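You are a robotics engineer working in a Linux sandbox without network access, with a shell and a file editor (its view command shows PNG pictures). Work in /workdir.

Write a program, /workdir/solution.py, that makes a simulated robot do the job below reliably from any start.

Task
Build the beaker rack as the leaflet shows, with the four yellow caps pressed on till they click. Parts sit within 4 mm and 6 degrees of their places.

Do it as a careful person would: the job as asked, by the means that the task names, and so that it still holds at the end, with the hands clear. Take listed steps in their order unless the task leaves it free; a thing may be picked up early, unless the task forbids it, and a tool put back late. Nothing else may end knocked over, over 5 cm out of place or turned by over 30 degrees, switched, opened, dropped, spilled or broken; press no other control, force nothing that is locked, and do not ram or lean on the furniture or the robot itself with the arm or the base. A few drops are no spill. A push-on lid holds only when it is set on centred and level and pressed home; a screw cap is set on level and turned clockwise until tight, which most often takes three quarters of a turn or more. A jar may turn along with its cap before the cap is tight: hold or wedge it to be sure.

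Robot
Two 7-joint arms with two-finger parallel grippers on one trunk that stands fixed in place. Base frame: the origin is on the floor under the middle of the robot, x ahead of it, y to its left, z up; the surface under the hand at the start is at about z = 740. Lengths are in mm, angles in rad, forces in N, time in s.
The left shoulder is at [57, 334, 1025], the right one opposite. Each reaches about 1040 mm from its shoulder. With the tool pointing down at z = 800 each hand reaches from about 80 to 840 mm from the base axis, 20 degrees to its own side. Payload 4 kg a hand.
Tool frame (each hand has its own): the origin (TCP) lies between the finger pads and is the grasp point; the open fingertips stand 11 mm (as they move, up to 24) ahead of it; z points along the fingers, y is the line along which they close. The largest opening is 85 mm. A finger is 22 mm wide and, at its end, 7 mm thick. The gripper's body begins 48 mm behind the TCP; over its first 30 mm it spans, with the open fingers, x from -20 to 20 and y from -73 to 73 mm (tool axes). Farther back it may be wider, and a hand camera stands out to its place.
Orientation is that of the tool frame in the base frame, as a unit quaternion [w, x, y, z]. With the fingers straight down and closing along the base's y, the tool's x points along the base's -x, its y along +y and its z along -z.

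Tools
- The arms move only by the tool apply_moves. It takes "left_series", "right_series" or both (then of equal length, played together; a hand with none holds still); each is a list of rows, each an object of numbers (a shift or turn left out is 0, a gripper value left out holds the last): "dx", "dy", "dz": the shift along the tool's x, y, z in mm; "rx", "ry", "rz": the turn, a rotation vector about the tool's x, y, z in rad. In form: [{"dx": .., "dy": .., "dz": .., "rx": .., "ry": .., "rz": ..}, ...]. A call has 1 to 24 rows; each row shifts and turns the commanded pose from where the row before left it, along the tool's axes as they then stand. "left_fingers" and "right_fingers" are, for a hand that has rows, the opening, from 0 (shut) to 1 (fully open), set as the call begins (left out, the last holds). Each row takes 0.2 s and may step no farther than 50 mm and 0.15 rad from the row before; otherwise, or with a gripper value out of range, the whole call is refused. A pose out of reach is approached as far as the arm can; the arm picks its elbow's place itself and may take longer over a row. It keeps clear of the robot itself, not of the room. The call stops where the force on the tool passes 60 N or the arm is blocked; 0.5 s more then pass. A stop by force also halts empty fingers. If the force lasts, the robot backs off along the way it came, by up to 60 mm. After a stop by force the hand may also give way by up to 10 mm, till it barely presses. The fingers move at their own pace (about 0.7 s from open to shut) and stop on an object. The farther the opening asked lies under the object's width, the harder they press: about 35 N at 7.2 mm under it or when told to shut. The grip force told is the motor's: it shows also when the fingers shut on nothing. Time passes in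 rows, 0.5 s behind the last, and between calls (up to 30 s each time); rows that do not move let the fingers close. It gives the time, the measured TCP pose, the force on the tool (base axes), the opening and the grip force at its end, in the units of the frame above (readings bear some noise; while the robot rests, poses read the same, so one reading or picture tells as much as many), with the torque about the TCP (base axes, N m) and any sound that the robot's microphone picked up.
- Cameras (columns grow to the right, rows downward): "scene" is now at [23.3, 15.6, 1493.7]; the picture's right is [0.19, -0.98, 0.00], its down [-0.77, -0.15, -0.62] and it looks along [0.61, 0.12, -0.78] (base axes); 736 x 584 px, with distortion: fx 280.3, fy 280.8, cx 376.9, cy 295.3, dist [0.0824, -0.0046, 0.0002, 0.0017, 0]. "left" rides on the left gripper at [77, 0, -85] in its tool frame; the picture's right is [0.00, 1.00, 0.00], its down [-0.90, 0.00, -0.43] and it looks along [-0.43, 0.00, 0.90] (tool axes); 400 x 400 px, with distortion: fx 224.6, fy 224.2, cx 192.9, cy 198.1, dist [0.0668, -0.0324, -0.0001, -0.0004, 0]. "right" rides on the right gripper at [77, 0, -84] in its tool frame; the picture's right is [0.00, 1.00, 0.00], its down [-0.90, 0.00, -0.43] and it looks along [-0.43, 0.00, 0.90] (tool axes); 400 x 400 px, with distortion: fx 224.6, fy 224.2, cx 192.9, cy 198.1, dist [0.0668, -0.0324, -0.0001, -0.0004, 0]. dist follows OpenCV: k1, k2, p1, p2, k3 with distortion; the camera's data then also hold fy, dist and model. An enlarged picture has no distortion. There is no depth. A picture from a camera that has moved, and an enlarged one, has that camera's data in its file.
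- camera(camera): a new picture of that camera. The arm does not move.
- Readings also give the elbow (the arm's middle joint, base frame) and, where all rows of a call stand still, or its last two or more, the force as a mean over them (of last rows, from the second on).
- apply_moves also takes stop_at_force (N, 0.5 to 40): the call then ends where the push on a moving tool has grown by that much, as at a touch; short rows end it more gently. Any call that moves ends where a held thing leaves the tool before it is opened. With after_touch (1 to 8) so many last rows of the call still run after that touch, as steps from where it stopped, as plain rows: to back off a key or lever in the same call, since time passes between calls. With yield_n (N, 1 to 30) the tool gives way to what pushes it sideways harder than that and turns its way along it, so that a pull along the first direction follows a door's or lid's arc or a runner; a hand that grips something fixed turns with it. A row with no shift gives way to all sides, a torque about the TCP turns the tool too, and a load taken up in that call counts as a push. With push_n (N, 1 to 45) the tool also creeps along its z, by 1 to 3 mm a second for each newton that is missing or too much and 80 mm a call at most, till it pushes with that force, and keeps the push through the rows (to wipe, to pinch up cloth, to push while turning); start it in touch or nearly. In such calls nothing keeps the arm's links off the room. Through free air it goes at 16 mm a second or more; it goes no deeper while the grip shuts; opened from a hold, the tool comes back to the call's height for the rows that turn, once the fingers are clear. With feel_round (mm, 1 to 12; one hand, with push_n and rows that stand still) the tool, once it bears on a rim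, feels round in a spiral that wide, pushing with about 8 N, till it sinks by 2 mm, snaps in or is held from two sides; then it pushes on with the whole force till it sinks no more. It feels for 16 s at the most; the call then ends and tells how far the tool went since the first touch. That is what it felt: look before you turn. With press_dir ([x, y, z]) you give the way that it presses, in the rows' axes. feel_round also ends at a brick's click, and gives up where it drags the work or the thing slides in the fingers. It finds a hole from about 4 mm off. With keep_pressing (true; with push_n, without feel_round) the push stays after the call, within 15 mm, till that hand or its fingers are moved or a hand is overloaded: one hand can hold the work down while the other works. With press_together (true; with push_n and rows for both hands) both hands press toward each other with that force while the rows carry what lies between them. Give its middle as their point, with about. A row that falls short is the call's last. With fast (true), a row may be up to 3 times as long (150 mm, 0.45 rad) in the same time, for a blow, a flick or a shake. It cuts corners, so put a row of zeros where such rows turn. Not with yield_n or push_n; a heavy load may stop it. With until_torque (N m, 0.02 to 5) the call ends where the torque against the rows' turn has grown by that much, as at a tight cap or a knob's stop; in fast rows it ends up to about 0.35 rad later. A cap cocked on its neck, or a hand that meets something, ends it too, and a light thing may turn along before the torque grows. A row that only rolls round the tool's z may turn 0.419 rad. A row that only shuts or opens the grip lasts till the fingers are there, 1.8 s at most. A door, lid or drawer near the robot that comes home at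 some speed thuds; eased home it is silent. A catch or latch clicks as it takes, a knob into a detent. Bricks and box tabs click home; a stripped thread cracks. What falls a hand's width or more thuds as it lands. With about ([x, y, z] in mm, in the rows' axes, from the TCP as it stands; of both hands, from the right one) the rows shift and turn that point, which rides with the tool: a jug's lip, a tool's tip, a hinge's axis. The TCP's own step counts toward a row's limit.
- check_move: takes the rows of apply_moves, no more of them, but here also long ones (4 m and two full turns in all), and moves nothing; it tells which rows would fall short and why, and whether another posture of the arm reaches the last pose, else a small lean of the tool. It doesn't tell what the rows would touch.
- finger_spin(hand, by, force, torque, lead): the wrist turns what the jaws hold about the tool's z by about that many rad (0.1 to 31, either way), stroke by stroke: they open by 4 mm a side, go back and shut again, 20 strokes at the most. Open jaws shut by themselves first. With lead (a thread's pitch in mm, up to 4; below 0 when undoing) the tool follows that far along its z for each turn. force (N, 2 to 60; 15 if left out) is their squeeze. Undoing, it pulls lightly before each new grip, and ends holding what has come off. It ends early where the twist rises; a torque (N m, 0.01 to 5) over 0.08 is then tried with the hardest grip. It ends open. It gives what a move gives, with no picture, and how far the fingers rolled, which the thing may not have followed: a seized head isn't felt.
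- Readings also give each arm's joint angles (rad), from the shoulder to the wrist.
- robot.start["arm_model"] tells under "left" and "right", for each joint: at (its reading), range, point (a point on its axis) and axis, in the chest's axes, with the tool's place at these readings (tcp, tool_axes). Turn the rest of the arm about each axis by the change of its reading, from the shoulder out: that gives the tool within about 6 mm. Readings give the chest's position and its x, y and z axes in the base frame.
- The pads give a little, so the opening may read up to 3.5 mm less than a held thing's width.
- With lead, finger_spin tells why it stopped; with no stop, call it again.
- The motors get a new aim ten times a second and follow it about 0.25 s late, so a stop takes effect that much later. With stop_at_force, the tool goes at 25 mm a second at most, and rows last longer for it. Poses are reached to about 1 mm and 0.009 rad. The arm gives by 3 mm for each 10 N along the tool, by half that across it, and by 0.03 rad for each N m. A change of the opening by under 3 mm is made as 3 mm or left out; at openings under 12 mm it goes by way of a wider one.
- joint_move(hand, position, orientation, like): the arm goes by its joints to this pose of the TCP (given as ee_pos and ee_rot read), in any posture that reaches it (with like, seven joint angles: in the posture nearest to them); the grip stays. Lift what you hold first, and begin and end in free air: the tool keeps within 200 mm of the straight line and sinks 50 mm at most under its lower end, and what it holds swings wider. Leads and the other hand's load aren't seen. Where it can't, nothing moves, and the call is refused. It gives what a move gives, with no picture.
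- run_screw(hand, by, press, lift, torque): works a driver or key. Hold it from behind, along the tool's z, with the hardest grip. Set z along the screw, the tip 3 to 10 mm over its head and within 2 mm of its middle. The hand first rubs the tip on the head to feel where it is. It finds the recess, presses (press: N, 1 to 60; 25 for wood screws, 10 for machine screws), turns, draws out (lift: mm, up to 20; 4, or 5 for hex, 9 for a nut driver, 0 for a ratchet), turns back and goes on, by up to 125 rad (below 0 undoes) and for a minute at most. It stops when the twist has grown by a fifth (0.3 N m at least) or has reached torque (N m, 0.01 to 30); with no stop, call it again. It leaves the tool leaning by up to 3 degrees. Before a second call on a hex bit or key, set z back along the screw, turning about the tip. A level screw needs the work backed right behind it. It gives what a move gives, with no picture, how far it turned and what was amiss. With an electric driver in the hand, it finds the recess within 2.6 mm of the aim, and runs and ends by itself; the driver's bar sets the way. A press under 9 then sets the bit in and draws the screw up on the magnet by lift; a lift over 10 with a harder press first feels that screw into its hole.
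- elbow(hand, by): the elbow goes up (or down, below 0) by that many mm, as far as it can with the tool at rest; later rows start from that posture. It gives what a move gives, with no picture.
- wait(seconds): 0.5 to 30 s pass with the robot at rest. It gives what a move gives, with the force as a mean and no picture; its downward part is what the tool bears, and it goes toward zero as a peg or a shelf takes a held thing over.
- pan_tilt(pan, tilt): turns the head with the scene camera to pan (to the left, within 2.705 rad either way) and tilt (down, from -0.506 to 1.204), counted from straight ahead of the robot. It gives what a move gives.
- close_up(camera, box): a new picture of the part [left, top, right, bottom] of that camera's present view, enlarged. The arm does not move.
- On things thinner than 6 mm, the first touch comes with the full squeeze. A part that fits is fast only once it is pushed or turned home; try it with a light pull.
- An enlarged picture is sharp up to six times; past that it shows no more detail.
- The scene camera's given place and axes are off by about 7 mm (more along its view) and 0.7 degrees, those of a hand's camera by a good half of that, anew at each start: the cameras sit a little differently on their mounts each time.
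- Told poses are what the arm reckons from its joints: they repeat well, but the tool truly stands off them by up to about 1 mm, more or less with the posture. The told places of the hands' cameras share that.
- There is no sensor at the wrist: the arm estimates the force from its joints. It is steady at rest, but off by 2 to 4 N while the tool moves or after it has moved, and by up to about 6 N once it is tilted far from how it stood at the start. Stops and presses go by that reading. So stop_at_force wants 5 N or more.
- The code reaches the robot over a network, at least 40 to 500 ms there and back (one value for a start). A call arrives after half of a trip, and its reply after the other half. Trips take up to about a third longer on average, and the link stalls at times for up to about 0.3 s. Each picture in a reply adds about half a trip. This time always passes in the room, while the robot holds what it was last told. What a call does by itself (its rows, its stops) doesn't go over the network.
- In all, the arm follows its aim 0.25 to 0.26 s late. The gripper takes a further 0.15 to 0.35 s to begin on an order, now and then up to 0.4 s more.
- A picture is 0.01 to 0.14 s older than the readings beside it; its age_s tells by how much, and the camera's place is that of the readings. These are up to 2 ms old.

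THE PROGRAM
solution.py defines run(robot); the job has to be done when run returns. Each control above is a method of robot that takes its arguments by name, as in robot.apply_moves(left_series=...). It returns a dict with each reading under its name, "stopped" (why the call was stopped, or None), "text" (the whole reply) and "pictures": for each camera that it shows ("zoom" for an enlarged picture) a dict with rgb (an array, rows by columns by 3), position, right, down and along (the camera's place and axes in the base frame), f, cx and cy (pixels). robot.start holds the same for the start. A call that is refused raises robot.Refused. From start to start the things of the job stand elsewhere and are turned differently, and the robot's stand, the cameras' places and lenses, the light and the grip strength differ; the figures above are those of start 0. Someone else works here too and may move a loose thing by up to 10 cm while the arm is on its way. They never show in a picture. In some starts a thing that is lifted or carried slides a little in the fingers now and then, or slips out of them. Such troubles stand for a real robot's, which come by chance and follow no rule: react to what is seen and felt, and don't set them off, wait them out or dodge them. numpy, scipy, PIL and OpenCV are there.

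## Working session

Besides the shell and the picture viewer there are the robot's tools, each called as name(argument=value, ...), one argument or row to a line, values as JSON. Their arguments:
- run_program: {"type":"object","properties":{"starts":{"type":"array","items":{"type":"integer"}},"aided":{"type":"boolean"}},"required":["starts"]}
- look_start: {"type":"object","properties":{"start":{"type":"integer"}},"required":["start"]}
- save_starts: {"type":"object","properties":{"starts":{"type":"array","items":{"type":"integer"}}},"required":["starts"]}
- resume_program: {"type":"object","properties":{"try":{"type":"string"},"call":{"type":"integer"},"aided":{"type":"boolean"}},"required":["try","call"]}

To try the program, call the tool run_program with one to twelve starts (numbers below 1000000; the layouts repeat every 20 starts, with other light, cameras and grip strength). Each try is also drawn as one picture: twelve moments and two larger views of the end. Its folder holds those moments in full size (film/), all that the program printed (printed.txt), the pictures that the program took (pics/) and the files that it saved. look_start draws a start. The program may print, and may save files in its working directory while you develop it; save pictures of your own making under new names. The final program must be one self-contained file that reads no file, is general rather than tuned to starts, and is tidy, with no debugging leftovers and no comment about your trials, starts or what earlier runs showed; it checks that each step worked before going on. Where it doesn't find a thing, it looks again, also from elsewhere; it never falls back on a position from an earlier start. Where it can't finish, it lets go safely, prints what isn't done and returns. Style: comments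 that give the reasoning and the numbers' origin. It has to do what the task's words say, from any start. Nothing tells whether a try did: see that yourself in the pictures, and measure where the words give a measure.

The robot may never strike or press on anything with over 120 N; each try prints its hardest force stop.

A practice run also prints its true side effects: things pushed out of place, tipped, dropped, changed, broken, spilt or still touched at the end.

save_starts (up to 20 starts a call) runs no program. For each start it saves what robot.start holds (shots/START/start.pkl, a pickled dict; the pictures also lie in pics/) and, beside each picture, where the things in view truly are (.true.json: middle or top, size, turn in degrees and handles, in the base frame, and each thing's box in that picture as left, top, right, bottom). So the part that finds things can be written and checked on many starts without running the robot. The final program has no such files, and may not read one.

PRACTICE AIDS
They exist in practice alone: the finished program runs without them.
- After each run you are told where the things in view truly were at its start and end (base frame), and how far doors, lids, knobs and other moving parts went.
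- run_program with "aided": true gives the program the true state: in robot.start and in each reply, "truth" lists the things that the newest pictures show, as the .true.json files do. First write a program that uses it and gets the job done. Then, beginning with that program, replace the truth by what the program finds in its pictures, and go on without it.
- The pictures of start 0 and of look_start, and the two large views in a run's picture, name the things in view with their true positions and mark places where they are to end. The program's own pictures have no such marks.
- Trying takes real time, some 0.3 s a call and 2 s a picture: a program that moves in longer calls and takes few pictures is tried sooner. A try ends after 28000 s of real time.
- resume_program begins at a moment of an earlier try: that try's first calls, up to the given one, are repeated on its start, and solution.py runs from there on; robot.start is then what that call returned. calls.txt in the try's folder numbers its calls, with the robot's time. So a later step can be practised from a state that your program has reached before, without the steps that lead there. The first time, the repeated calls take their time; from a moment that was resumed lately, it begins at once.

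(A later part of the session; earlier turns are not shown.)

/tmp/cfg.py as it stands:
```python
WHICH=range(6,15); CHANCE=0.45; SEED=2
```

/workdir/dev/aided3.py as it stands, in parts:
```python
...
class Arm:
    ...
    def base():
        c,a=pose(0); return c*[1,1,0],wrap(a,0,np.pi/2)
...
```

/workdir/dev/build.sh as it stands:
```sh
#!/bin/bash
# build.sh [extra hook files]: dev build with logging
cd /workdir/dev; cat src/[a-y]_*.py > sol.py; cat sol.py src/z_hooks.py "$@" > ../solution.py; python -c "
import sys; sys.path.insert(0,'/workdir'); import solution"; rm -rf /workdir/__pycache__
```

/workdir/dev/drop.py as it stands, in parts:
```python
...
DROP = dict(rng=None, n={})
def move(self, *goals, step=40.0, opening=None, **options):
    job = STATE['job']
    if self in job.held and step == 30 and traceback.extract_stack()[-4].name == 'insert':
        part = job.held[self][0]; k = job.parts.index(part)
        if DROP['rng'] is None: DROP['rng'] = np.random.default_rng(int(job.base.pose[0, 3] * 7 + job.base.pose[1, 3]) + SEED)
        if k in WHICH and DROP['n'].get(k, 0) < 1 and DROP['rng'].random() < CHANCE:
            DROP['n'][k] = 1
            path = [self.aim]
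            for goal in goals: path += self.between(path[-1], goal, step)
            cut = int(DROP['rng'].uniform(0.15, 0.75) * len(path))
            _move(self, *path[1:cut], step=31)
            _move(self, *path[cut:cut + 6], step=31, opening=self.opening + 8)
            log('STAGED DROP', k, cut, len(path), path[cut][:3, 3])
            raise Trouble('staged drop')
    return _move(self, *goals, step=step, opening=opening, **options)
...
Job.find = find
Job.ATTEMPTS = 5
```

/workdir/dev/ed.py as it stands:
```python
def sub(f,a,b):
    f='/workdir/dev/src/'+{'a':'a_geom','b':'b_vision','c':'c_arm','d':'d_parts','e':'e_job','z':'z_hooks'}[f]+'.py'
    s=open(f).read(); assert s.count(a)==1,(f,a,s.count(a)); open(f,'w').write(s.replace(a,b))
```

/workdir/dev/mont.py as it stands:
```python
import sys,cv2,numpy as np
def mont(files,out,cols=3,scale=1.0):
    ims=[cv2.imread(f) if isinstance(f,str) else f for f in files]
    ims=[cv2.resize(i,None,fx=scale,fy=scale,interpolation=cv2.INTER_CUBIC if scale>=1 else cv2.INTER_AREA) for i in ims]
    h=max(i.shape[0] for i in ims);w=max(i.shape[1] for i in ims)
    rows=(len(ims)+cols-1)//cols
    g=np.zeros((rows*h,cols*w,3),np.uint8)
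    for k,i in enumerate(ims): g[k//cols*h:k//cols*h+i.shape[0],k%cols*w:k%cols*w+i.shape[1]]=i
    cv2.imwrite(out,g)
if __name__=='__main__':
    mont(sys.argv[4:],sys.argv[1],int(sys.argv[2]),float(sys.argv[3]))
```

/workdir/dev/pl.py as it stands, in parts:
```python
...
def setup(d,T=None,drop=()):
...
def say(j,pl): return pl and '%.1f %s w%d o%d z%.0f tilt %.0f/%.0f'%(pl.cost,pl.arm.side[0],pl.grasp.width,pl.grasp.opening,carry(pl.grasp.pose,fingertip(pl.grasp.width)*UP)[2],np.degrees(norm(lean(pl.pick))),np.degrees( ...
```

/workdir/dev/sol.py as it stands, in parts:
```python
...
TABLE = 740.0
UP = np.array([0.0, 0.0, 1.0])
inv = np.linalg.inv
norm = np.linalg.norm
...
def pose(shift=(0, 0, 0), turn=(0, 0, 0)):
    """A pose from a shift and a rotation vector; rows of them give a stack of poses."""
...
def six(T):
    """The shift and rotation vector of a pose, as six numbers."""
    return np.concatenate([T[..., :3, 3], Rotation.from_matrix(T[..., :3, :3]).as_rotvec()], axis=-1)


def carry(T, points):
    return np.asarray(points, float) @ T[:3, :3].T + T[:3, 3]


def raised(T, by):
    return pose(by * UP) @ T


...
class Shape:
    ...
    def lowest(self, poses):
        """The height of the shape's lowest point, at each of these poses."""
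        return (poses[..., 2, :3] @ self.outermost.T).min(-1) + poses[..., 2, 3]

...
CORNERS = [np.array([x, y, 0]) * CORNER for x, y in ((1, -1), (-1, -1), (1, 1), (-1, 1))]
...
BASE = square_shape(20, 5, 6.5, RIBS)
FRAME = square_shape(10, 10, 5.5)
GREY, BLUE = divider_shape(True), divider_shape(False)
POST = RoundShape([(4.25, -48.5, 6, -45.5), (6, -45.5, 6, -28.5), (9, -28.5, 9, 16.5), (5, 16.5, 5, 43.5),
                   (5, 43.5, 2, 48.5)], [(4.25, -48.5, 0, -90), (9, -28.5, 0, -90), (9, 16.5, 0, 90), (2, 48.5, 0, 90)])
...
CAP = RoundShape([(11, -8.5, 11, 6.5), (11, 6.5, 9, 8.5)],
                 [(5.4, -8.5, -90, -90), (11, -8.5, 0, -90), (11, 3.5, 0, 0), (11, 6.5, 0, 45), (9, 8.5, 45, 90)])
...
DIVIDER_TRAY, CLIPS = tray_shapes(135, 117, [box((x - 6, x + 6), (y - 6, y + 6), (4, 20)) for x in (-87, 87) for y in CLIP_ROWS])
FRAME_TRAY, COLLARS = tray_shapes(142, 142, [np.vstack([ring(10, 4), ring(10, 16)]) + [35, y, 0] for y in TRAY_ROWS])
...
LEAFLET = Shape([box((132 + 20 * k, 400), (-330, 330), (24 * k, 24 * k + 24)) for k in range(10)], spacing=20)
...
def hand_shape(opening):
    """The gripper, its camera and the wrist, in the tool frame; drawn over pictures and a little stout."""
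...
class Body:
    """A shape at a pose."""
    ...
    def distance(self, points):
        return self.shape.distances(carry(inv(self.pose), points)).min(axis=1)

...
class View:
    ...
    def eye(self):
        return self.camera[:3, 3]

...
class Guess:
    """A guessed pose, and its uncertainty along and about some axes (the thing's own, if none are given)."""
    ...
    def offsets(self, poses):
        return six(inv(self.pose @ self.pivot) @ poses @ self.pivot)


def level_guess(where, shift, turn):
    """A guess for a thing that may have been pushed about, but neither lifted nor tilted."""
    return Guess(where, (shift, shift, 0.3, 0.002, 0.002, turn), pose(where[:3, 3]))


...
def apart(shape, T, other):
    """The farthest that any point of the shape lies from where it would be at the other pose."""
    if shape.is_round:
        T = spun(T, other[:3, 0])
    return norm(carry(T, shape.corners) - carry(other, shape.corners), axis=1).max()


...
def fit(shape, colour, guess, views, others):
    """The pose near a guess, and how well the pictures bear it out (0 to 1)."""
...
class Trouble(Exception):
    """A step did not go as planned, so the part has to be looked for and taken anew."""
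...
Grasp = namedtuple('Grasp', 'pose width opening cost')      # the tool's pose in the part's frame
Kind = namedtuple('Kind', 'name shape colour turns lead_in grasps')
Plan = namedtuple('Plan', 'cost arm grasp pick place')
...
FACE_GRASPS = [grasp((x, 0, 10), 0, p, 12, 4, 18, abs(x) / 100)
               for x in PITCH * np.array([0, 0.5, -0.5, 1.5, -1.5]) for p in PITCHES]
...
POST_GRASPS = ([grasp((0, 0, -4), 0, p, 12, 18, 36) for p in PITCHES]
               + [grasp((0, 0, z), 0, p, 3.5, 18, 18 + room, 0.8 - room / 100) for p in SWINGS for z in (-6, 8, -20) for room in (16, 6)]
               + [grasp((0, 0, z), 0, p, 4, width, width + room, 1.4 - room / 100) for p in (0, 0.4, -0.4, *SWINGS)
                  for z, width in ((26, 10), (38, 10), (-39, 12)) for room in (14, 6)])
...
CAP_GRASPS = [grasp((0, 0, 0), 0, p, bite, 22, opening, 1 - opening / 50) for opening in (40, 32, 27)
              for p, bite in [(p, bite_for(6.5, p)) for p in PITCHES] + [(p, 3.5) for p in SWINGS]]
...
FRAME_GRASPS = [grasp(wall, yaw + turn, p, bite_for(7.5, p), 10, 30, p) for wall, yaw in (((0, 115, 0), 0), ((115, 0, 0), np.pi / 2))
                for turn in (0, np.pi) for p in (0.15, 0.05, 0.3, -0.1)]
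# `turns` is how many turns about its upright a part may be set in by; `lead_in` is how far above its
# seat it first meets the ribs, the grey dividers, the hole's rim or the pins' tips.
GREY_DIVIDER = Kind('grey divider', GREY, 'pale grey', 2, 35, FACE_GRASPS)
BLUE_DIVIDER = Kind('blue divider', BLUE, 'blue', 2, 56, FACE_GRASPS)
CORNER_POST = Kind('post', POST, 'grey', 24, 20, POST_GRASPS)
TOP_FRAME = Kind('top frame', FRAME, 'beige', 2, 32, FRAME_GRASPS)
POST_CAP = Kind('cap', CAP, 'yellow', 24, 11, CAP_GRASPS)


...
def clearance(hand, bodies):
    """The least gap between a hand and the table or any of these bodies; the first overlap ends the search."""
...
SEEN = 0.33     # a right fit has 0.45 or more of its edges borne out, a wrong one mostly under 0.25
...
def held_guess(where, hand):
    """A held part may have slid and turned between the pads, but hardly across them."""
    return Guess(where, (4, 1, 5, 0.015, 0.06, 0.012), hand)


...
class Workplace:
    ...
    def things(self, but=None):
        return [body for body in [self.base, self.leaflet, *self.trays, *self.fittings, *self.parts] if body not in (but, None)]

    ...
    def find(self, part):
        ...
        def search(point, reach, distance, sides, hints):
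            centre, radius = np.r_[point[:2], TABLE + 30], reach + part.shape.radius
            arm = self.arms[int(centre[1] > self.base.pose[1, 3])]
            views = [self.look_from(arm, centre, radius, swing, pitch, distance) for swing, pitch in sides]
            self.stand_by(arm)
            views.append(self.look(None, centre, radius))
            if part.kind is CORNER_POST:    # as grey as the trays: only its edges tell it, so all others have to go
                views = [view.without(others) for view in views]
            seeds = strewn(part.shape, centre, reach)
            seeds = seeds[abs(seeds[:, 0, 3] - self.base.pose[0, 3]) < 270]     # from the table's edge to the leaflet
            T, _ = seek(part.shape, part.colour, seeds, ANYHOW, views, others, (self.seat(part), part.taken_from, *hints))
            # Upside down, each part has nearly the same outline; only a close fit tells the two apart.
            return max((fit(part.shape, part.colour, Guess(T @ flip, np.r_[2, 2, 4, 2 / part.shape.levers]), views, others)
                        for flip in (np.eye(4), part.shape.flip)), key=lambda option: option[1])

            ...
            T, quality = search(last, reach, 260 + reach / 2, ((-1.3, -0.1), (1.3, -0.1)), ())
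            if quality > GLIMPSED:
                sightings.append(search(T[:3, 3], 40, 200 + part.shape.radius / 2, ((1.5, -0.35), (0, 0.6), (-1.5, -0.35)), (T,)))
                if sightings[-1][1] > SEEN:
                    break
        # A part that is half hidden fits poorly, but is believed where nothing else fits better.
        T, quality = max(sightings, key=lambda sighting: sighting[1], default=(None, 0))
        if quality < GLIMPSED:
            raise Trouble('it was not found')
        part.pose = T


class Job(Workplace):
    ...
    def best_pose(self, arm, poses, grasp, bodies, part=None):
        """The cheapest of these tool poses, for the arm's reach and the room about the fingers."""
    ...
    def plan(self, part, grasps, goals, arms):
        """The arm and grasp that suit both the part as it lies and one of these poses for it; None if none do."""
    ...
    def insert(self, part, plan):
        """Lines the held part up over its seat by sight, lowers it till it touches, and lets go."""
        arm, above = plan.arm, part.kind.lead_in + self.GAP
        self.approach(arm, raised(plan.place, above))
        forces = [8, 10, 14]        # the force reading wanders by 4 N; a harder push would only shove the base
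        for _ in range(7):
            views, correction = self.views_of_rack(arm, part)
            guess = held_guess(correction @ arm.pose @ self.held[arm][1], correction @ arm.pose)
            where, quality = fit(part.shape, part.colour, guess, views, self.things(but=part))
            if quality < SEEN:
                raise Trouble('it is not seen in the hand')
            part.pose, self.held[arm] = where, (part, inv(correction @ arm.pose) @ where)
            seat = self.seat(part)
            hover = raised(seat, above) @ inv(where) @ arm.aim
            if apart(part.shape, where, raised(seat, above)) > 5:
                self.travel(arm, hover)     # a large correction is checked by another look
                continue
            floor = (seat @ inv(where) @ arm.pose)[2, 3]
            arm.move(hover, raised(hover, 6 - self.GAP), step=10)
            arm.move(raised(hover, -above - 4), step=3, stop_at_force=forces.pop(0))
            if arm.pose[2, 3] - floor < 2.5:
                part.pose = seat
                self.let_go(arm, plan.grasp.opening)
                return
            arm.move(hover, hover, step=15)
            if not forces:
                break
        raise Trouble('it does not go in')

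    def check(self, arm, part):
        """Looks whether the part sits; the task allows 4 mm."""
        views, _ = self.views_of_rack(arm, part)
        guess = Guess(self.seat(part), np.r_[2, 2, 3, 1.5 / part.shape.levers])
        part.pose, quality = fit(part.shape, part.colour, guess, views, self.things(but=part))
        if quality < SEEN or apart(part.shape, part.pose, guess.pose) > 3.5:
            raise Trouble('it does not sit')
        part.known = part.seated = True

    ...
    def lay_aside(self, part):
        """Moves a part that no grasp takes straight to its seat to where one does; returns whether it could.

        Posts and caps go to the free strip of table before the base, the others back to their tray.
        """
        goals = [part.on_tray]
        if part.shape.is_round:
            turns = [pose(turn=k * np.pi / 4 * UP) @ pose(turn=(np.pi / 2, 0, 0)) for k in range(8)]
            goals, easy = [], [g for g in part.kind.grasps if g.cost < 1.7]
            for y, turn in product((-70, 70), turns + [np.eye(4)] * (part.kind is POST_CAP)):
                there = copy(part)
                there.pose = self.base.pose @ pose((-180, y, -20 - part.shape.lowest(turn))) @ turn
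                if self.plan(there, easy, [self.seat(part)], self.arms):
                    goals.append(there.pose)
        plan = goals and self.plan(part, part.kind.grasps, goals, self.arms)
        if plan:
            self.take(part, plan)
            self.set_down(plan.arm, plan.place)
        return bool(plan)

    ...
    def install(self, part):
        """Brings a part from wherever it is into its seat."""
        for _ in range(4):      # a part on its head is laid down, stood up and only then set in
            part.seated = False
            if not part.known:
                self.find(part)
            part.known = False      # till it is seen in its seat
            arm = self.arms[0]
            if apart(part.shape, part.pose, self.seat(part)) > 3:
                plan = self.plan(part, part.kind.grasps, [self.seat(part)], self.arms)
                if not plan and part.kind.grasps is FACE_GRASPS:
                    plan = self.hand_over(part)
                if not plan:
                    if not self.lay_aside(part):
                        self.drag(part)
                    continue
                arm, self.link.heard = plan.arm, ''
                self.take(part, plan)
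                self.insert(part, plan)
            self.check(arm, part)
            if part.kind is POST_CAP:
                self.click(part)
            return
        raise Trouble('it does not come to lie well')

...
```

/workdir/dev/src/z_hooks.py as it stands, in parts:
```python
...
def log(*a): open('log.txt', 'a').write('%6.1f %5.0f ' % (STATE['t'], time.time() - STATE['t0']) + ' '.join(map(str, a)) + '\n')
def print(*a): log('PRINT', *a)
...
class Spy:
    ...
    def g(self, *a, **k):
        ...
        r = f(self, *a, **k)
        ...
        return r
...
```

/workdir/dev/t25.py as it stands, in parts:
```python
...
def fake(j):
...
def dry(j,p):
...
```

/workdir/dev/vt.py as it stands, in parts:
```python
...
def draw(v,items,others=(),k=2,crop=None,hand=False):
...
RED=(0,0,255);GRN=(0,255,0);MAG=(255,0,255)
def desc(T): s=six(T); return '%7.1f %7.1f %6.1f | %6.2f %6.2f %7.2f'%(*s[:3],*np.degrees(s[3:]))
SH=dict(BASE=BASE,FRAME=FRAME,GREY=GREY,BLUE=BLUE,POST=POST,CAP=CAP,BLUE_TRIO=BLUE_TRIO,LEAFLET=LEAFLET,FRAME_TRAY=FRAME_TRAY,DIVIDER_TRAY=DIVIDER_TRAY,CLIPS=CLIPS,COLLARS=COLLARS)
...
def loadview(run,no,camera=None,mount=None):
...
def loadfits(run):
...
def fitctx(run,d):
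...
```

View /tmp/a.png

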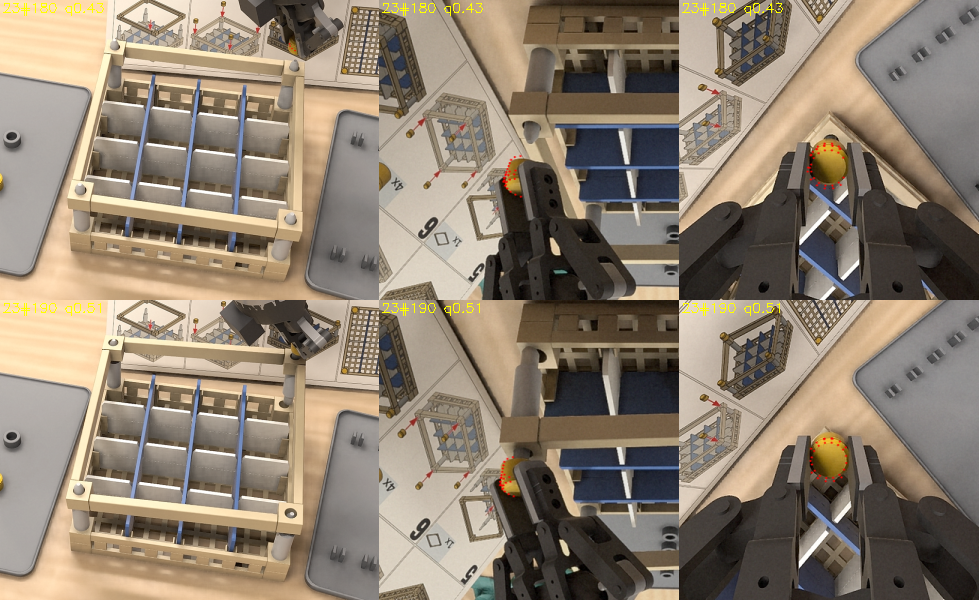

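```bash
cd /workdir/dev && cat > /tmp/tr.py <<'EOF'
from vt import *
F=loadfits('025_start23')
for k in range(176,180): print(k,F[k]['shape'],'%.2f'%F[k]['res'][1],desc(F[k]['res'][0]))
d=F[180]; sh,vs,ot=fitctx('025_start23',d)
col,gp,sp,ax=d['args']; g=Guess(gp,sp,ax)
print('prior',desc(gp)); print('res',desc(d['res'][0]),g.offsets(d['res'][0])*[1,1,1,57,57,57])
c=min((x for x in d['truth'] if x['name']=='post cap'),key=lambda x:norm(gp[:3,3]-x['centre'])); print(c['centre'],c['tilt'])
for _ in range(4):
    T,q=fit(sh,col,g,vs,ot); print('again %.2f'%q,g.offsets(T)*[1,1,1,57,57,57])
for i in range(3):
    T,q=fit(sh,col,g,[vs[i]],ot); print('view',i,'%.2f'%q,g.offsets(T)*[1,1,1,57,57,57])
Tt=pose(c['centre'])@pose(turn=six(gp)[3:]); print('true',g.offsets(Tt))
ims=[draw(v,[(sh,d['res'][0],RED),(sh,gp,GRN)],ot,k=3,crop=50) for v in vs]
h=400; cv2.imwrite('/tmp/a.png',np.hstack([cv2.resize(im,(h*im.shape[1]//im.shape[0],h)) for im in ims]))
EOF
python - < /tmp/tr.py
```

```text
176 BASE 0.59   570.7     1.9  761.8 |  -0.13   0.15   -0.89
177 BASE 0.66   571.2     1.9  760.9 |  -0.06   0.16   -0.87
178 BASE 0.69   573.9     4.6  759.8 |   0.11  -0.00   -0.75
179 BASE 0.59   569.6     4.1  760.1 |   0.01  -0.03   -0.80
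prior   680.8  -109.1  884.6 |  -0.25  -0.29  145.89
res   679.7  -108.6  888.3 |   9.15  -6.08  145.56 [ 3.06  0.41 -3.63 -0.07 -8.25  0.01]
[679.0, -106.0, 885.0] 2
again 0.43 [ 3.03  0.41 -3.62 -0.07 -8.11  0.01]
again 0.44 [ 3.17  0.28 -3.55  0.04 -9.02  0.03]
again 0.40 [-1.5   0.35  0.9  -0.03  0.45  0.01]
again 0.43 [-1.03  0.37  1.46 -0.05 -3.99  0.  ]
view 0 0.79 [-2.62 -0.13 -0.29  0.04 -0.72  0.  ]
view 1 0.67 [-0.54 -0.11 -4.59 -0.02 -0.4  -0.03]
view 2 0.60 [-1.16  0.45  0.4  -0.12  0.8   0.  ]
true [-3.19 -0.74 -1.55 -0.   -0.    0.  ]
```

View /tmp/a.png

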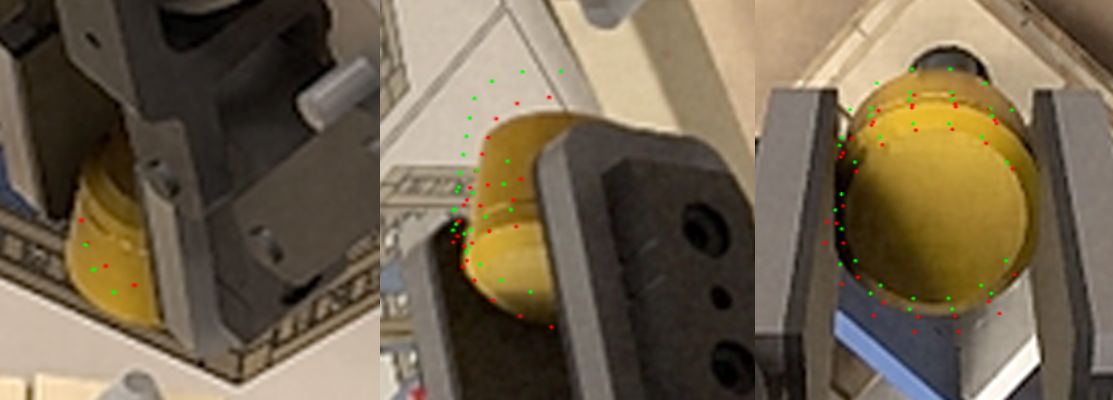

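```bash
cd /workdir/dev && cat > t30.py <<'EOF'
"""replay cap insert fits, registered to base or frame"""
from vt import *
def level(T,z): return pose((*T[:2,3],z),np.arctan2(T[1,0],T[0,0])*UP)
def variant(run,d,ref,lim=4,sp=(1.5,1.5,1,0.003,0.003,0.006)):
    sh,vs,ot=fitctx(run,d); raw=[loadview(run,n) for n,_ in d['views']]
    col,gp,spread,ax=d['args']; old=vs[2].camera@inv(raw[2].camera)
    body=[b for b in ot if b.shape is ref][0]; rack=[b for b in ot if norm((b.pose-body.pose)[:2,3])<160 and b.shape not in (LEAFLET,CLIPS,COLLARS)]
    cap=Body(CAP,inv(old)@gp); rest=[b for b in ot if b is not body]+[cap]
    W,q=fit(ref,'beige',level_guess(body.pose,5,0.025),raw,rest); s=level(W,760 if ref is BASE else 835)@inv(body.pose)
    for b in rack: b.pose=s@b.pose
    g=Guess(body.pose,sp); cs=[]
    for v in raw:
        seen,q=fit(ref,'beige',g,[v],rest); ok=q>SEEN and apart(ref,seen,g.pose)<lim
        c=body.pose@inv(seen) if ok else np.eye(4); v.camera=c@v.camera; cs.append((q,apart(ref,seen,g.pose)))
    c=c@inv(old); T,q=fit(CAP,col,held_guess(c@gp,c@ax),raw,ot)
    seat=min((carry(body.pose,x) for x in CORNERS),key=lambda x:norm(x[:2]-T[:2,3]))
    tr=lambda n:min((x for x in d['truth'] if x['name']==n),key=lambda x:norm(T[:3,3]-x['centre']))
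    tc,tp=tr('post cap'),tr('corner post')
    e=(T[:3,3]-seat)-(np.array(tc['centre'])-tp['centre']); e[2]=T[2,3]-tc['centre'][2]
    return np.r_[q,norm(e[:2]),e[2],np.degrees(np.arccos(T[2,2]))-tc['tilt'],np.ravel(cs)]
def cases():
  for run in sorted(glob.glob('/workdir/runs/0[12]*')):
    if int(run.split('/')[-1][:3]) not in (17,18,20,21,22,24,25): continue
    try: F=loadfits(run)
    except Exception: continue
    for k,d in F.items():
        if d['shape']=='CAP' and d.get('where')=='insert' and d['truth']:
            T=d['res'][0]; c=min((x for x in d['truth'] if x['name']=='post cap'),key=lambda x:norm(T[:3,3]-x['centre']))
            fr=[x for x in d['truth'] if x['name']=='top frame']
            if c['tilt']<30 and fr and fr[0]['centre'][2]<837: yield run,k,d
if __name__=='__main__':
    ref=SH[sys.argv[1]]; R=[];N=[]
    for run,k,d in cases(): R.append(variant(run,d,ref,float(sys.argv[2]))); N.append((run[-11:],k))
    R=np.array(R); print(sys.argv[1:],len(R),'q exy ez etilt | (q,apart) x3'); print(np.percentile(R,[0,5,50,75,95,100],axis=0).round(2))
    for i in np.argsort(-R[:,1]-abs(R[:,3])/3)[:5]: print(N[i],R[i].round(1))
EOF
(python t30.py BASE 4 > /tmp/o1 2>&1 &) ; python t30.py FRAME 6 > /tmp/o2 2>&1; sleep 15; cat /tmp/o1 /tmp/o2
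```

```text
['BASE', '4'] 97 q exy ez etilt | (q,apart) x3
[[  0.45   0.02  -1.16  -7.16   0.55   0.28   0.64   0.23   0.     0.  ]
 [  0.51   0.18  -0.05  -0.78   0.57   0.4    0.66   0.57   0.16   0.02]
 [  0.6    0.73   0.81   0.16   0.63   0.8    0.71   1.68   0.62   1.05]
 [  0.64   1.06   1.14   0.4    0.66   1.16   0.73   2.19   0.71   1.37]
 [  0.68   2.42   1.53   0.9    0.69   1.51   0.75   3.03   0.76   1.82]
 [  0.75 215.22   1.76   1.97   0.7    2.17   0.78   4.96   0.79   4.36]]
('021_start21', 251) [  0.5 215.2   0.9   0.1   0.6   0.6   0.7   2.4   0.7   1. ]
('021_start22', 254) [  0.5 126.8  -1.2   0.9   0.7   1.    0.7   0.6   0.5   2.3]
('021_start22', 333) [ 0.6 81.4  0.8  0.1  0.6  0.6  0.7  0.7  0.2  0.9]
('021_start31', 354) [ 0.6 25.4  0.5  0.1  0.7  0.9  0.7  1.3  0.4  1. ]
('025_start23', 180) [ 0.6  3.1 -0.9 -0.6  0.7  1.7  0.7  5.   0.7  1.1]
['FRAME', '6'] 97 q exy ez etilt | (q,apart) x3
[[  0.43   0.18  -2.03  -9.54   0.27   0.52   0.12   0.74   0.     0.  ]
 [  0.51   0.33  -0.2   -0.86   0.33   0.72   0.28   1.16   0.3    0.59]
 [  0.6    1.25   0.7    0.16   0.61   1.36   0.59   2.63   0.61   1.71]
 [  0.65   1.62   1.06   0.4    0.63   1.88   0.62   3.4    0.65   1.99]
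 [  0.7    3.73   1.34   0.83   0.66   2.75   0.67   4.1    0.69   3.11]
 [  0.74 215.54   2.76   1.76   0.67   8.95   0.7    4.77   0.7    4.57]]
('021_start21', 251) [  0.4 215.5   0.5   0.3   0.5   5.7   0.3   4.    0.3   1.7]
('021_start22', 254) [  0.5 128.8  -0.8   0.4   0.3   3.2   0.3   3.6   0.3   2.2]
('021_start22', 333) [ 0.6 87.5  1.1  0.3  0.3  8.9  0.1  3.2  0.2  4.5]
('021_start31', 354) [ 0.6 24.9  0.3  0.3  0.3  4.3  0.3  0.7  0.4  3.1]
('021_start21', 409) [ 0.6  4.9  1.8 -0.7  0.4  2.7  0.3  3.7  0.4  1.4]
```

```bash
cd /workdir/dev && sed -i 's/R=np.array(R); print/R=np.array(R); ok=R[:,1]<15; N=[n for n,o in zip(N,ok) if o]; R=R[ok]; print/' t30.py && (python t30.py BASE 4 > /tmp/o1 2>&1 &) ; python t30.py BASE 7 > /tmp/o2 2>&1; sleep 10; cat /tmp/o1 /tmp/o2; grep MOUNTS ../runs/025_start23/log.txt | cut -c1-330
```

```text
['BASE', '4'] 93 q exy ez etilt | (q,apart) x3
[[ 0.45  0.02 -0.94 -7.16  0.55  0.28  0.64  0.23  0.    0.  ]
 [ 0.51  0.17  0.03 -0.79  0.57  0.4   0.66  0.57  0.12  0.02]
 [ 0.6   0.72  0.81  0.16  0.63  0.8   0.71  1.7   0.62  1.07]
 [ 0.64  0.96  1.17  0.4   0.65  1.17  0.73  2.19  0.72  1.37]
 [ 0.68  1.59  1.54  0.85  0.68  1.55  0.75  3.05  0.76  1.74]
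 [ 0.75  3.12  1.76  1.97  0.7   2.17  0.78  4.96  0.79  4.36]]
('025_start23', 180) [ 0.6  3.1 -0.9 -0.6  0.7  1.7  0.7  5.   0.7  1.1]
('025_start23', 185) [ 0.5  0.6  0.9 -7.2  0.6  1.3  0.7  3.5  0.   0. ]
('/017_start3', 156) [ 0.5  2.2 -0.6  0.4  0.7  1.2  0.7  2.1  0.6  1.8]
('/017_start9', 196) [0.5 2.  0.1 0.7 0.7 1.  0.7 0.2 0.5 0.9]
('025_start25', 247) [ 0.5  1.6  0.9 -0.8  0.6  0.4  0.7  0.8  0.6  0.9]
['BASE', '7'] 93 q exy ez etilt | (q,apart) x3
[[ 0.42  0.02 -1.22 -7.16  0.55  0.28  0.64  0.23  0.    0.  ]
 [ 0.51  0.17 -0.07 -0.84  0.57  0.4   0.66  0.57  0.12  0.02]
 [ 0.6   0.73  0.81  0.16  0.63  0.8   0.71  1.7   0.62  1.07]
 [ 0.64  1.01  1.17  0.4   0.65  1.17  0.73  2.19  0.72  1.37]
 [ 0.68  1.62  1.54  0.85  0.68  1.55  0.75  3.05  0.76  1.74]
 [ 0.75  4.58  1.76  1.97  0.7   2.17  0.78  4.96  0.79  4.36]]
('020_start31', 188) [ 0.4  4.6 -0.7 -0.3  0.7  1.7  0.7  1.5  0.7  4.4]
('025_start23', 180) [ 0.5  3.1 -1.2 -0.9  0.7  1.7  0.7  5.   0.7  1.1]
('025_start23', 185) [ 0.5  0.6  0.9 -7.2  0.6  1.3  0.7  3.5  0.   0. ]
('/017_start3', 156) [ 0.5  2.2 -0.6  0.4  0.7  1.2  0.7  2.1  0.6  1.8]
('/017_start9', 196) [0.5 2.  0.1 0.7 0.7 1.  0.7 0.2 0.5 0.9]
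  59.1    64 MOUNTS {'scene': '2.8 1.0 -8.5 | 0.5 -0.1 0.5', 'left': '-0.7 -1.2 4.4 | 0.2 0.3 -0.1', 'right': '1.4 1.3 -12.2 | 0.0 0.1 0.4'} [array([85., 81., 81.]), array([89., 89., 87.]), array([ 97.,  99., 101.])] ERR [-0.5 -0.   0. ] yaw 0.4 tilt 0.0/0
```

```bash
cd /workdir/dev && cat > /tmp/tr.py <<'EOF'
from pl import *
F=loadfits('025_start25')
ds=[(k,d) for k,d in F.items() if d['shape']=='CAP' and d['kind']=='fit' and len(d['views'])==4 and d['res'][0][2,2]<-0.9 and d['res'][1]>0.4 and abs(d['res'][0][1,3]-160)<30]
k,d=ds[0]; j,p=setup(d); print(k,desc(p.pose))
for dz in (0,1,2):
  P=raised(p.pose,dz)
  for g in CAP_GRASPS:
    if g.opening==32 and g.cost>2:
        out=[]
        for arm in j.arms:
            c,T=j.best_pose(arm,P@p.symmetries@g.pose,g,j.things(but=p),p); 
            gaps=max(clearance(Body(hand_shape(32),T),j.things(but=p)) for T in P@p.symmetries@g.pose)
            out.append('%.1f gap %.1f'%(c,gaps))
        print(dz,'%.2f'%g.cost,out)
EOF
python - < /tmp/tr.py
```

```text
259   525.9   155.3  751.5 | -115.99 137.16    1.07
0 2.18 ['inf gap -62.2', 'inf gap -62.2']
0 2.47 ['0.4 gap 1.4', '0.4 gap 1.4']
0 2.97 ['0.3 gap 1.4', '0.4 gap 1.4']
1 2.18 ['inf gap -61.2', 'inf gap -61.2']
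1 2.47 ['0.3 gap 2.4', '0.3 gap 2.4']
1 2.97 ['0.2 gap 2.4', '0.3 gap 2.4']
2 2.18 ['inf gap -60.2', 'inf gap -60.2']
2 2.47 ['0.2 gap 3.4', '0.2 gap 3.4']
2 2.97 ['0.1 gap 3.4', '0.2 gap 3.4']
```

```bash
cd /workdir/dev && cat > /tmp/tr.py <<'EOF'
from pl import *
F=loadfits('025_start25')
d=F[259]; j,p=setup(d); print(desc(j.base.pose))
turns = [pose(turn=k * np.pi / 4 * UP) @ pose(turn=(np.pi / 2, 0, 0)) for k in range(8)]
easy = [g for g in p.kind.grasps if g.cost < 1.7]
for y,turn in product((-70,70),turns+[np.eye(4)]):
    there=copy(p); there.pose=j.base.pose @ pose((-180, y, -20 - p.shape.lowest(turn))) @ turn
    a=j.plan(there,easy,[j.seat(p)],j.arms); b=j.plan(p,p.kind.grasps,[there.pose],j.arms)
    print(y,there.pose[:3,2],there.pose[2,3].round(1),say(j,a),'|',say(j,b))
EOF
python - < /tmp/tr.py
```

```text
  564.6  -114.4  760.0 |   0.00   0.00    2.73
-70 [ 0.05 -1.    0.  ] 750.6 None | None
-70 [ 0.74 -0.67  0.  ] 750.6 None | 2.7 l w22 o40 z2 tilt 44/45
-70 [1.   0.05 0.  ] 750.6 None | 2.7 l w22 o40 z2 tilt 44/45
-70 [0.67 0.74 0.  ] 750.6 None | None
-70 [-0.05  1.    0.  ] 750.6 None | None
-70 [-0.74  0.67  0.  ] 750.6 1.0 r w22 o40 z-2 tilt 45/45 | None
-70 [-1.   -0.05  0.  ] 750.6 1.2 l w22 o40 z-2 tilt 45/45 | None
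-70 [-0.67 -0.74  0.  ] 750.6 None | None
-70 [0. 0. 1.] 748.5 0.4 r w22 o40 z-5 tilt 14/14 | None
70 [ 0.05 -1.    0.  ] 750.6 None | 3.2 l w22 o27 z2 tilt 44/45
70 [ 0.74 -0.67  0.  ] 750.6 None | 3.5 r w22 o40 z2 tilt 45/45
70 [1.   0.05 0.  ] 750.6 None | None
70 [0.67 0.74 0.  ] 750.6 None | 2.9 l w22 o40 z2 tilt 44/45
70 [-0.05  1.    0.  ] 750.6 1.6 l w22 o27 z-2 tilt 45/45 | None
70 [-0.74  0.67  0.  ] 750.6 1.1 r w22 o40 z-2 tilt 45/45 | None
70 [-1.   -0.05  0.  ] 750.6 None | None
70 [-0.67 -0.74  0.  ] 750.6 0.9 l w22 o40 z-2 tilt 45/45 | None
70 [0. 0. 1.] 748.5 0.4 l w22 o40 z-5 tilt 14/14 | None
```

```bash
cd /workdir/dev && cat > /tmp/p.py <<'EOF'
from ed import sub
sub('e', '''        Posts and caps go to the free strip of table before the base, the others back to their tray.
''', '''        Posts and caps go to a free spot before the base or on a tray, the others back to where they came from.
''')
sub('e', '''            goals, easy = [], [g for g in part.kind.grasps if g.cost < 1.7]
            for y, turn in product((-70, 70), turns + [np.eye(4)] * (part.kind is POST_CAP)):
                there = copy(part)
                there.pose = self.base.pose @ pose((-180, y, -20 - part.shape.lowest(turn))) @ turn
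                if self.plan(there, easy, [self.seat(part)], self.arms):
                    goals.append(there.pose)
''', '''            spots = [self.base.pose @ pose((-180, y, -20)) for y in (-70, 70)]
            spots += [tray.pose @ pose((x, 0, 4)) for tray, x in zip(self.trays, (-95, 0))]
            goals, easy, here = [], [g for g in part.kind.grasps if g.cost < 1.7], part.pose
            for spot, turn in product(spots, turns + [np.eye(4)] * (part.kind is POST_CAP)):
                part.pose = raised(spot, -part.shape.lowest(turn)) @ turn
                free = clearance(Body(part.shape, raised(part.pose, 5)), self.things(but=part)) > 4
                if free and self.plan(part, easy, [self.seat(part)], self.arms):
                    goals.append(part.pose)
            part.pose = here
''')
sub('e', '''(self.seat(part), part.taken_from, *hints))''', '''(self.seat(part), part.taken_from, part.pose, *hints))''')
# slack
sub('d', '''Kind = namedtuple('Kind', 'name shape colour turns lead_in grasps')''', '''Kind = namedtuple('Kind', 'name shape colour turns lead_in slack grasps')''')
sub('d', '''# seat it first meets the ribs, the grey dividers, the hole's rim or the pins' tips.
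GREY_DIVIDER = Kind('grey divider', GREY, 'pale grey', 2, 35, FACE_GRASPS)
BLUE_DIVIDER = Kind('blue divider', BLUE, 'blue', 2, 56, FACE_GRASPS)
CORNER_POST = Kind('post', POST, 'grey', 24, 20, POST_GRASPS)
TOP_FRAME = Kind('top frame', FRAME, 'beige', 2, 32, FRAME_GRASPS)
POST_CAP = Kind('cap', CAP, 'yellow', 24, 11, CAP_GRASPS)
''', '''# seat it first meets the ribs, the grey dividers, the hole's rim or the pins' tips; `slack` is how far
# off its seat it may be left. The task allows 4 mm. A cap that is on its pin at all is left there to
# be pressed home: pulled off again, it would take the post along.
GREY_DIVIDER = Kind('grey divider', GREY, 'pale grey', 2, 35, 3.5, FACE_GRASPS)
BLUE_DIVIDER = Kind('blue divider', BLUE, 'blue', 2, 56, 3.5, FACE_GRASPS)
CORNER_POST = Kind('post', POST, 'grey', 24, 20, 3.5, POST_GRASPS)
TOP_FRAME = Kind('top frame', FRAME, 'beige', 2, 32, 3.5, FRAME_GRASPS)
POST_CAP = Kind('cap', CAP, 'yellow', 24, 11, 9, CAP_GRASPS)
''')
sub('e', '''            if arm.pose[2, 3] - floor < 2.5:
''', '''            if arm.pose[2, 3] - floor < 0.75 * part.kind.slack:
''')
sub('e', '''        """Looks whether the part sits; the task allows 4 mm."""''', '''        """Looks whether the part sits."""''')
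sub('e', '''apart(part.shape, part.pose, guess.pose) > 3.5:''', '''apart(part.shape, part.pose, guess.pose) > part.kind.slack:''')
sub('e', '''            if apart(part.shape, part.pose, self.seat(part)) > 3:''', '''            if apart(part.shape, part.pose, self.seat(part)) > part.kind.slack - 0.5:''')
EOF
python - < /tmp/p.py; ./build.sh; cat > /tmp/tr.py <<'EOF'
from t25 import *
for run,ks in (('025_start25',(259,)),('025_start23',())):
    F=loadfits(run); seen=[]
    for r,k,d in cases('CAP',run):
        if d['res'][0][2,2]>0.9 or any(norm(d['res'][0][:3,3]-s)<40 for s in seen): continue
        seen.append(d['res'][0][:3,3]); j,p=setup(d); print(run,k,desc(p.pose),end=''); dry(j,p)
EOF
python - < /tmp/tr.py
```

```text
025_start25 258   525.9   155.3  751.5 | -115.99 137.16    1.07   take 2.7 l w22 o40 z2 tilt 44/45 -> [-100.03  328.9     8.41]
   39s
025_start23 208   674.6    35.9  755.1 |  52.78 -89.18 -101.45   there is no way to take it
   42s
025_start23 286   530.8   290.4  750.4 | -26.51 -177.31    1.15   drag right [524.98 280.29 820.72] [ 0.24  0.42 -0.88]
   by [ 5.51 19.23  0.  ]
   drag right [530.48 299.52 820.72] [ 0.24  0.42 -0.88]
   by [ 5.   -0.09  0.  ]
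   75s
025_start23 377   554.3   323.5  751.2 | 177.49  23.94   -1.21   drag right [548.45 313.47 821.46] [ 0.24  0.42 -0.88]
   by [-1.21  4.85  0.  ]
   drag right [547.24 318.32 821.46] [ 0.24  0.42 -0.88]
   by [1.38 4.81 0.  ]
   80s
025_start23 399   544.7   200.3  750.9 | -43.71 171.21    3.30   drag right [533.04 200.23 821.19] [ 0.48 -0.   -0.88]
   by [4.85 1.21 0.  ]
   drag right [537.89 201.44 821.19] [ 0.48 -0.   -0.88]
   by [-1.21  4.85  0.  ]
   76s
```

```bash
cd /workdir/dev && cat > /tmp/p.py <<'EOF'
from ed import sub
sub('e', '''            raise Trouble('it was not found')
        part.pose = T
''', '''            raise Trouble('it was not found')
        corners = carry(T, part.shape.corners)      # a fit may have sunk it a little into the table or a tray
        part.pose = raised(T, -min(0, corners[:, 2].min() - TABLE, *(tray.distance(corners).min() for tray in self.trays)))
''')
EOF
python - < /tmp/p.py; ./build.sh; cat > /tmp/tr.py <<'EOF'
from t25 import *
import cProfile,pstats
F=loadfits('025_start23'); d=max(F[287],F[288],key=lambda x:x['res'][1]); j,p=setup(d); p.pose=raised(p.pose,2)
pr=cProfile.Profile(); pr.enable(); dry(j,p); pr.disable(); pstats.Stats(pr).sort_stats('cumtime').print_stats(14)
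EOF
python - < /tmp/tr.py | cut -c1-140 | grep -v "^$"
```

```text
   take 2.6 l w22 o40 z2 tilt 44/45 -> [-109.45  310.35    8.74]
   44s
         16799688 function calls (16799685 primitive calls) in 44.459 seconds
   Ordered by: cumulative time
   List reduced from 195 to 14 due to restriction <14>
   ncalls  tottime  percall  cumtime  percall filename:lineno(function)
        1    0.000    0.000   44.459   44.459 /workdir/dev/t25.py:6(dry)
       38    0.029    0.001   44.431    1.169 /workdir/dev/sol.py:1125(plan)
     2686    0.068    0.000   44.393    0.017 /workdir/dev/sol.py:1104(best_pose)
        1    0.001    0.001   42.269   42.269 /workdir/dev/sol.py:1260(lay_aside)
    14298    2.652    0.000   35.329    0.002 /workdir/dev/sol.py:815(clearance)
    97338    0.149    0.000   24.593    0.000 /workdir/dev/sol.py:260(distance)
    97342    5.356    0.000   19.879    0.000 /workdir/dev/sol.py:129(distances)
    97342   14.523    0.000   14.523    0.000 {method 'reduceat' of 'numpy.ufunc' objects}
   720523    8.947    0.000    8.947    0.000 {method 'reduce' of 'numpy.ufunc' objects}
     3034    0.029    0.000    8.409    0.003 {built-in method builtins.sorted}
    67630    0.029    0.000    8.374    0.000 /workdir/dev/sol.py:1113(<genexpr>)
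    64944    0.114    0.000    8.345    0.000 /workdir/dev/sol.py:1106(ease)
   129888    2.164    0.000    7.388    0.000 /workdir/dev/sol.py:675(strain)
```

```bash
cd /workdir/dev && sed -i 's/uniform(0.15, 0.75)/uniform(*CUT)/; s/Job.ATTEMPTS = 5/Job.ATTEMPTS = 4/' drop.py && cat >> drop.py <<'EOF'
_install = Job.install
def install(self, part):
    if self.parts.index(part) > LAST: return
    return _install(self, part)
Job.install = install
EOF
printf 'WHICH=range(0,6); CHANCE=0.7; SEED=3; CUT=(0.1,0.55); LAST=5\n' > /tmp/cfg.py; ./build.sh /tmp/cfg.py drop.py; cat > dl.sh <<'EOF'
#!/bin/bash
# dl.sh run [width] [max lines]: drop summary
for d in /workdir/runs/$1*; do echo "== $(basename $d)"; grep -E "STAGED|FOUND|PRINT|HAND_OVER|GAVE|SET_DOWN|DRAG|Error" $d/log.txt | grep -v "staged drop" | sed 's/  */ /g; s/^ //' | cut -d' ' -f1,3- | sed 's/\.[0-9] / /; s/ | .* ERR/ E/; s/yaw [-0-9.]* //; s/ divider//; s/stopped in row/SR/; s/; the comm.*//; s/STAGED DROP \([0-9]*\).*/DROP \1/; s/None None //; s/PRINT //' | cut -c1-${2:-90} | head -${3:-30}; done
EOF
```

```text
(no output)
```

run_program(
  starts=[29,32,34],
  aided=true,
)

```text
start 29: the program ran to its end; ended at 1793 s after 701 calls; force stops 0; side effects: none; picture: runs/026_start29/film.png
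truly, at the start (base frame, mm): rack base middle [532.0, -113.0, 760.0], turned -86.0 degrees; lower divider middle [544.0, -306.0, 772.0], turned 1.0 degrees; upper divider middle [545.0, -408.0, 772.0], turned 1.0 degrees; lower divider middle [545.0, -340.0, 772.0], turned 1.0 degrees; upper divider middle [546.0, -442.0, 772.0], turned 1.0 degrees; lower divider middle [545.0, -374.0, 772.0], turned 1.0 degrees; upper divider middle [546.0, -476.0, 772.0], turned 1.0 degrees; top frame middle [509.0, 199.0, 754.0], turned -86.0 degrees; corner post middle [540.0, 267.0, 792.0], turned -86.0 degrees; corner post middle [543.0, 223.0, 792.0], turned -86.0 degrees; corner post middle [546.0, 179.0, 792.0], turned -86.0 degrees; corner post middle [548.0, 135.0, 792.0], turned -86.0 degrees; post cap middle [471.0, 262.0, 752.0], turned 94.0 degrees; post cap middle [473.0, 218.0, 752.0], turned 94.0 degrees; post cap middle [476.0, 175.0, 752.0], turned 94.0 degrees; post cap middle [479.0, 131.0, 752.0], turned 94.0 degrees
truly, at the end (base frame, mm): rack base middle [532.0, -112.0, 760.0], turned -86.0 degrees; lower divider middle [419.0, -269.0, 750.0], turned 0.0 degrees; upper divider middle [545.0, -408.0, 772.0], turned 1.0 degrees; lower divider middle [532.0, -111.0, 773.0], turned 94.0 degrees; upper divider middle [545.0, -442.0, 772.0], turned 1.0 degrees; lower divider middle [545.0, -265.0, 753.0], turned 1.0 degrees; upper divider middle [546.0, -476.0, 772.0], turned 1.0 degrees; top frame middle [509.0, 199.0, 754.0], turned -86.0 degrees; corner post middle [540.0, 267.0, 792.0], turned -86.0 degrees; corner post middle [543.0, 223.0, 792.0], turned -86.0 degrees; corner post middle [546.0, 179.0, 792.0], turned -86.0 degrees; corner post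 middle [548.0, 135.0, 792.0], turned -86.0 degrees; post cap middle [471.0, 262.0, 752.0], turned 94.0 degrees; post cap middle [473.0, 218.0, 752.0], turned 94.0 degrees; post cap middle [476.0, 175.0, 752.0], turned 94.0 degrees; post cap middle [479.0, 131.0, 752.0], turned 94.0 degrees

start 32: the program ran to its end; ended at 1119 s after 474 calls; force stops 0; side effects: none; picture: runs/026_start32/film.png
truly, at the start (base frame, mm): rack base middle [593.0, -11.0, 760.0], turned -91.0 degrees; lower divider middle [544.0, -206.0, 772.0], turned 10.0 degrees; upper divider middle [562.0, -306.0, 772.0], turned 10.0 degrees; lower divider middle [550.0, -239.0, 772.0], turned 10.0 degrees; upper divider middle [568.0, -340.0, 772.0], turned 10.0 degrees; lower divider middle [556.0, -273.0, 772.0], turned 10.0 degrees; upper divider middle [573.0, -373.0, 772.0], turned 10.0 degrees; top frame middle [560.0, 300.0, 754.0], turned -90.0 degrees; corner post middle [595.0, 366.0, 792.0], turned -90.0 degrees; corner post middle [595.0, 322.0, 792.0], turned -90.0 degrees; corner post middle [595.0, 278.0, 792.0], turned -90.0 degrees; corner post middle [595.0, 234.0, 792.0], turned -90.0 degrees; post cap middle [525.0, 366.0, 752.0], turned 90.0 degrees; post cap middle [525.0, 322.0, 752.0], turned 90.0 degrees; post cap middle [525.0, 278.0, 752.0], turned 90.0 degrees; post cap middle [525.0, 234.0, 752.0], turned 90.0 degrees
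truly, at the end (base frame, mm): rack base middle [594.0, -10.0, 760.0], turned -91.0 degrees; lower divider middle [651.0, -12.0, 773.0], turned -91.0 degrees; upper divider middle [562.0, -306.0, 772.0], turned 10.0 degrees; lower divider middle [478.0, -176.0, 749.0], turned 10.0 degrees; upper divider middle [568.0, -340.0, 772.0], turned 10.0 degrees; lower divider middle [537.0, -10.0, 773.0], turned -91.0 degrees; upper divider middle [574.0, -373.0, 772.0], turned 10.0 degrees; top frame middle [560.0, 300.0, 754.0], turned -90.0 degrees; corner post middle [595.0, 366.0, 792.0], turned -90.0 degrees; corner post middle [595.0, 322.0, 792.0], turned -90.0 degrees; corner post middle [595.0, 278.0, 792.0], turned -90.0 degrees; corner post middle [595.0, 234.0, 792.0], turned -90.0 degrees; post cap middle [525.0, 366.0, 752.0], turned 90.0 degrees; post cap middle [525.0, 322.0, 752.0], turned 90.0 degrees; post cap middle [525.0, 278.0, 752.0], turned 90.0 degrees; post cap middle [525.0, 234.0, 752.0], turned 90.0 degrees

start 34: the program ran to its end; ended at 1190 s after 536 calls; force stops 0; side effects: none; picture: runs/026_start34/film.png
truly, at the start (base frame, mm): rack base middle [538.0, -62.0, 760.0], turned -89.0 degrees; lower divider middle [521.0, -266.0, 772.0], turned -5.0 degrees; upper divider middle [513.0, -367.0, 772.0], turned -5.0 degrees; lower divider middle [518.0, -300.0, 772.0], turned -5.0 degrees; upper divider middle [510.0, -401.0, 772.0], turned -5.0 degrees; lower divider middle [516.0, -334.0, 772.0], turned -5.0 degrees; upper divider middle [507.0, -435.0, 772.0], turned -5.0 degrees; top frame middle [514.0, 255.0, 754.0], turned -90.0 degrees; corner post middle [549.0, 321.0, 792.0], turned -90.0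 degrees; corner post middle [549.0, 277.0, 792.0], turned -90.0 degrees; corner post middle [549.0, 233.0, 792.0], turned -90.0 degrees; corner post middle [549.0, 189.0, 792.0], turned -90.0 degrees; post cap middle [479.0, 321.0, 752.0], turned 90.0 degrees; post cap middle [479.0, 277.0, 752.0], turned 90.0 degrees; post cap middle [479.0, 233.0, 752.0], turned 90.0 degrees; post cap middle [479.0, 189.0, 752.0], turned 90.0 degrees
truly, at the end (base frame, mm): rack base middle [538.0, -63.0, 760.0], turned -89.0 degrees; lower divider middle [595.0, -62.0, 773.0], turned 91.0 degrees; upper divider middle [520.0, -395.0, 772.0], turned -3.0 degrees; lower divider middle [538.0, -63.0, 773.0], turned 91.0 degrees; upper divider middle [513.0, -401.0, 772.0], turned -3.0 degrees; lower divider middle [481.0, -65.0, 773.0], turned -89.0 degrees; upper divider middle [539.0, -121.0, 773.0], turned 1.0 degrees; top frame middle [514.0, 255.0, 754.0], turned -90.0 degrees; corner post middle [549.0, 321.0, 792.0], turned -90.0 degrees; corner post middle [549.0, 277.0, 792.0], turned -90.0 degrees; corner post middle [549.0, 233.0, 792.0], turned -90.0 degrees; corner post middle [549.0, 189.0, 792.0], turned -90.0 degrees; post cap middle [479.0, 321.0, 752.0], turned 90.0 degrees; post cap middle [479.0, 277.0, 752.0], turned 90.0 degrees; post cap middle [479.0, 233.0, 752.0], turned 90.0 degrees; post cap middle [479.0, 189.0, 752.0], turned 90.0 degrees
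```

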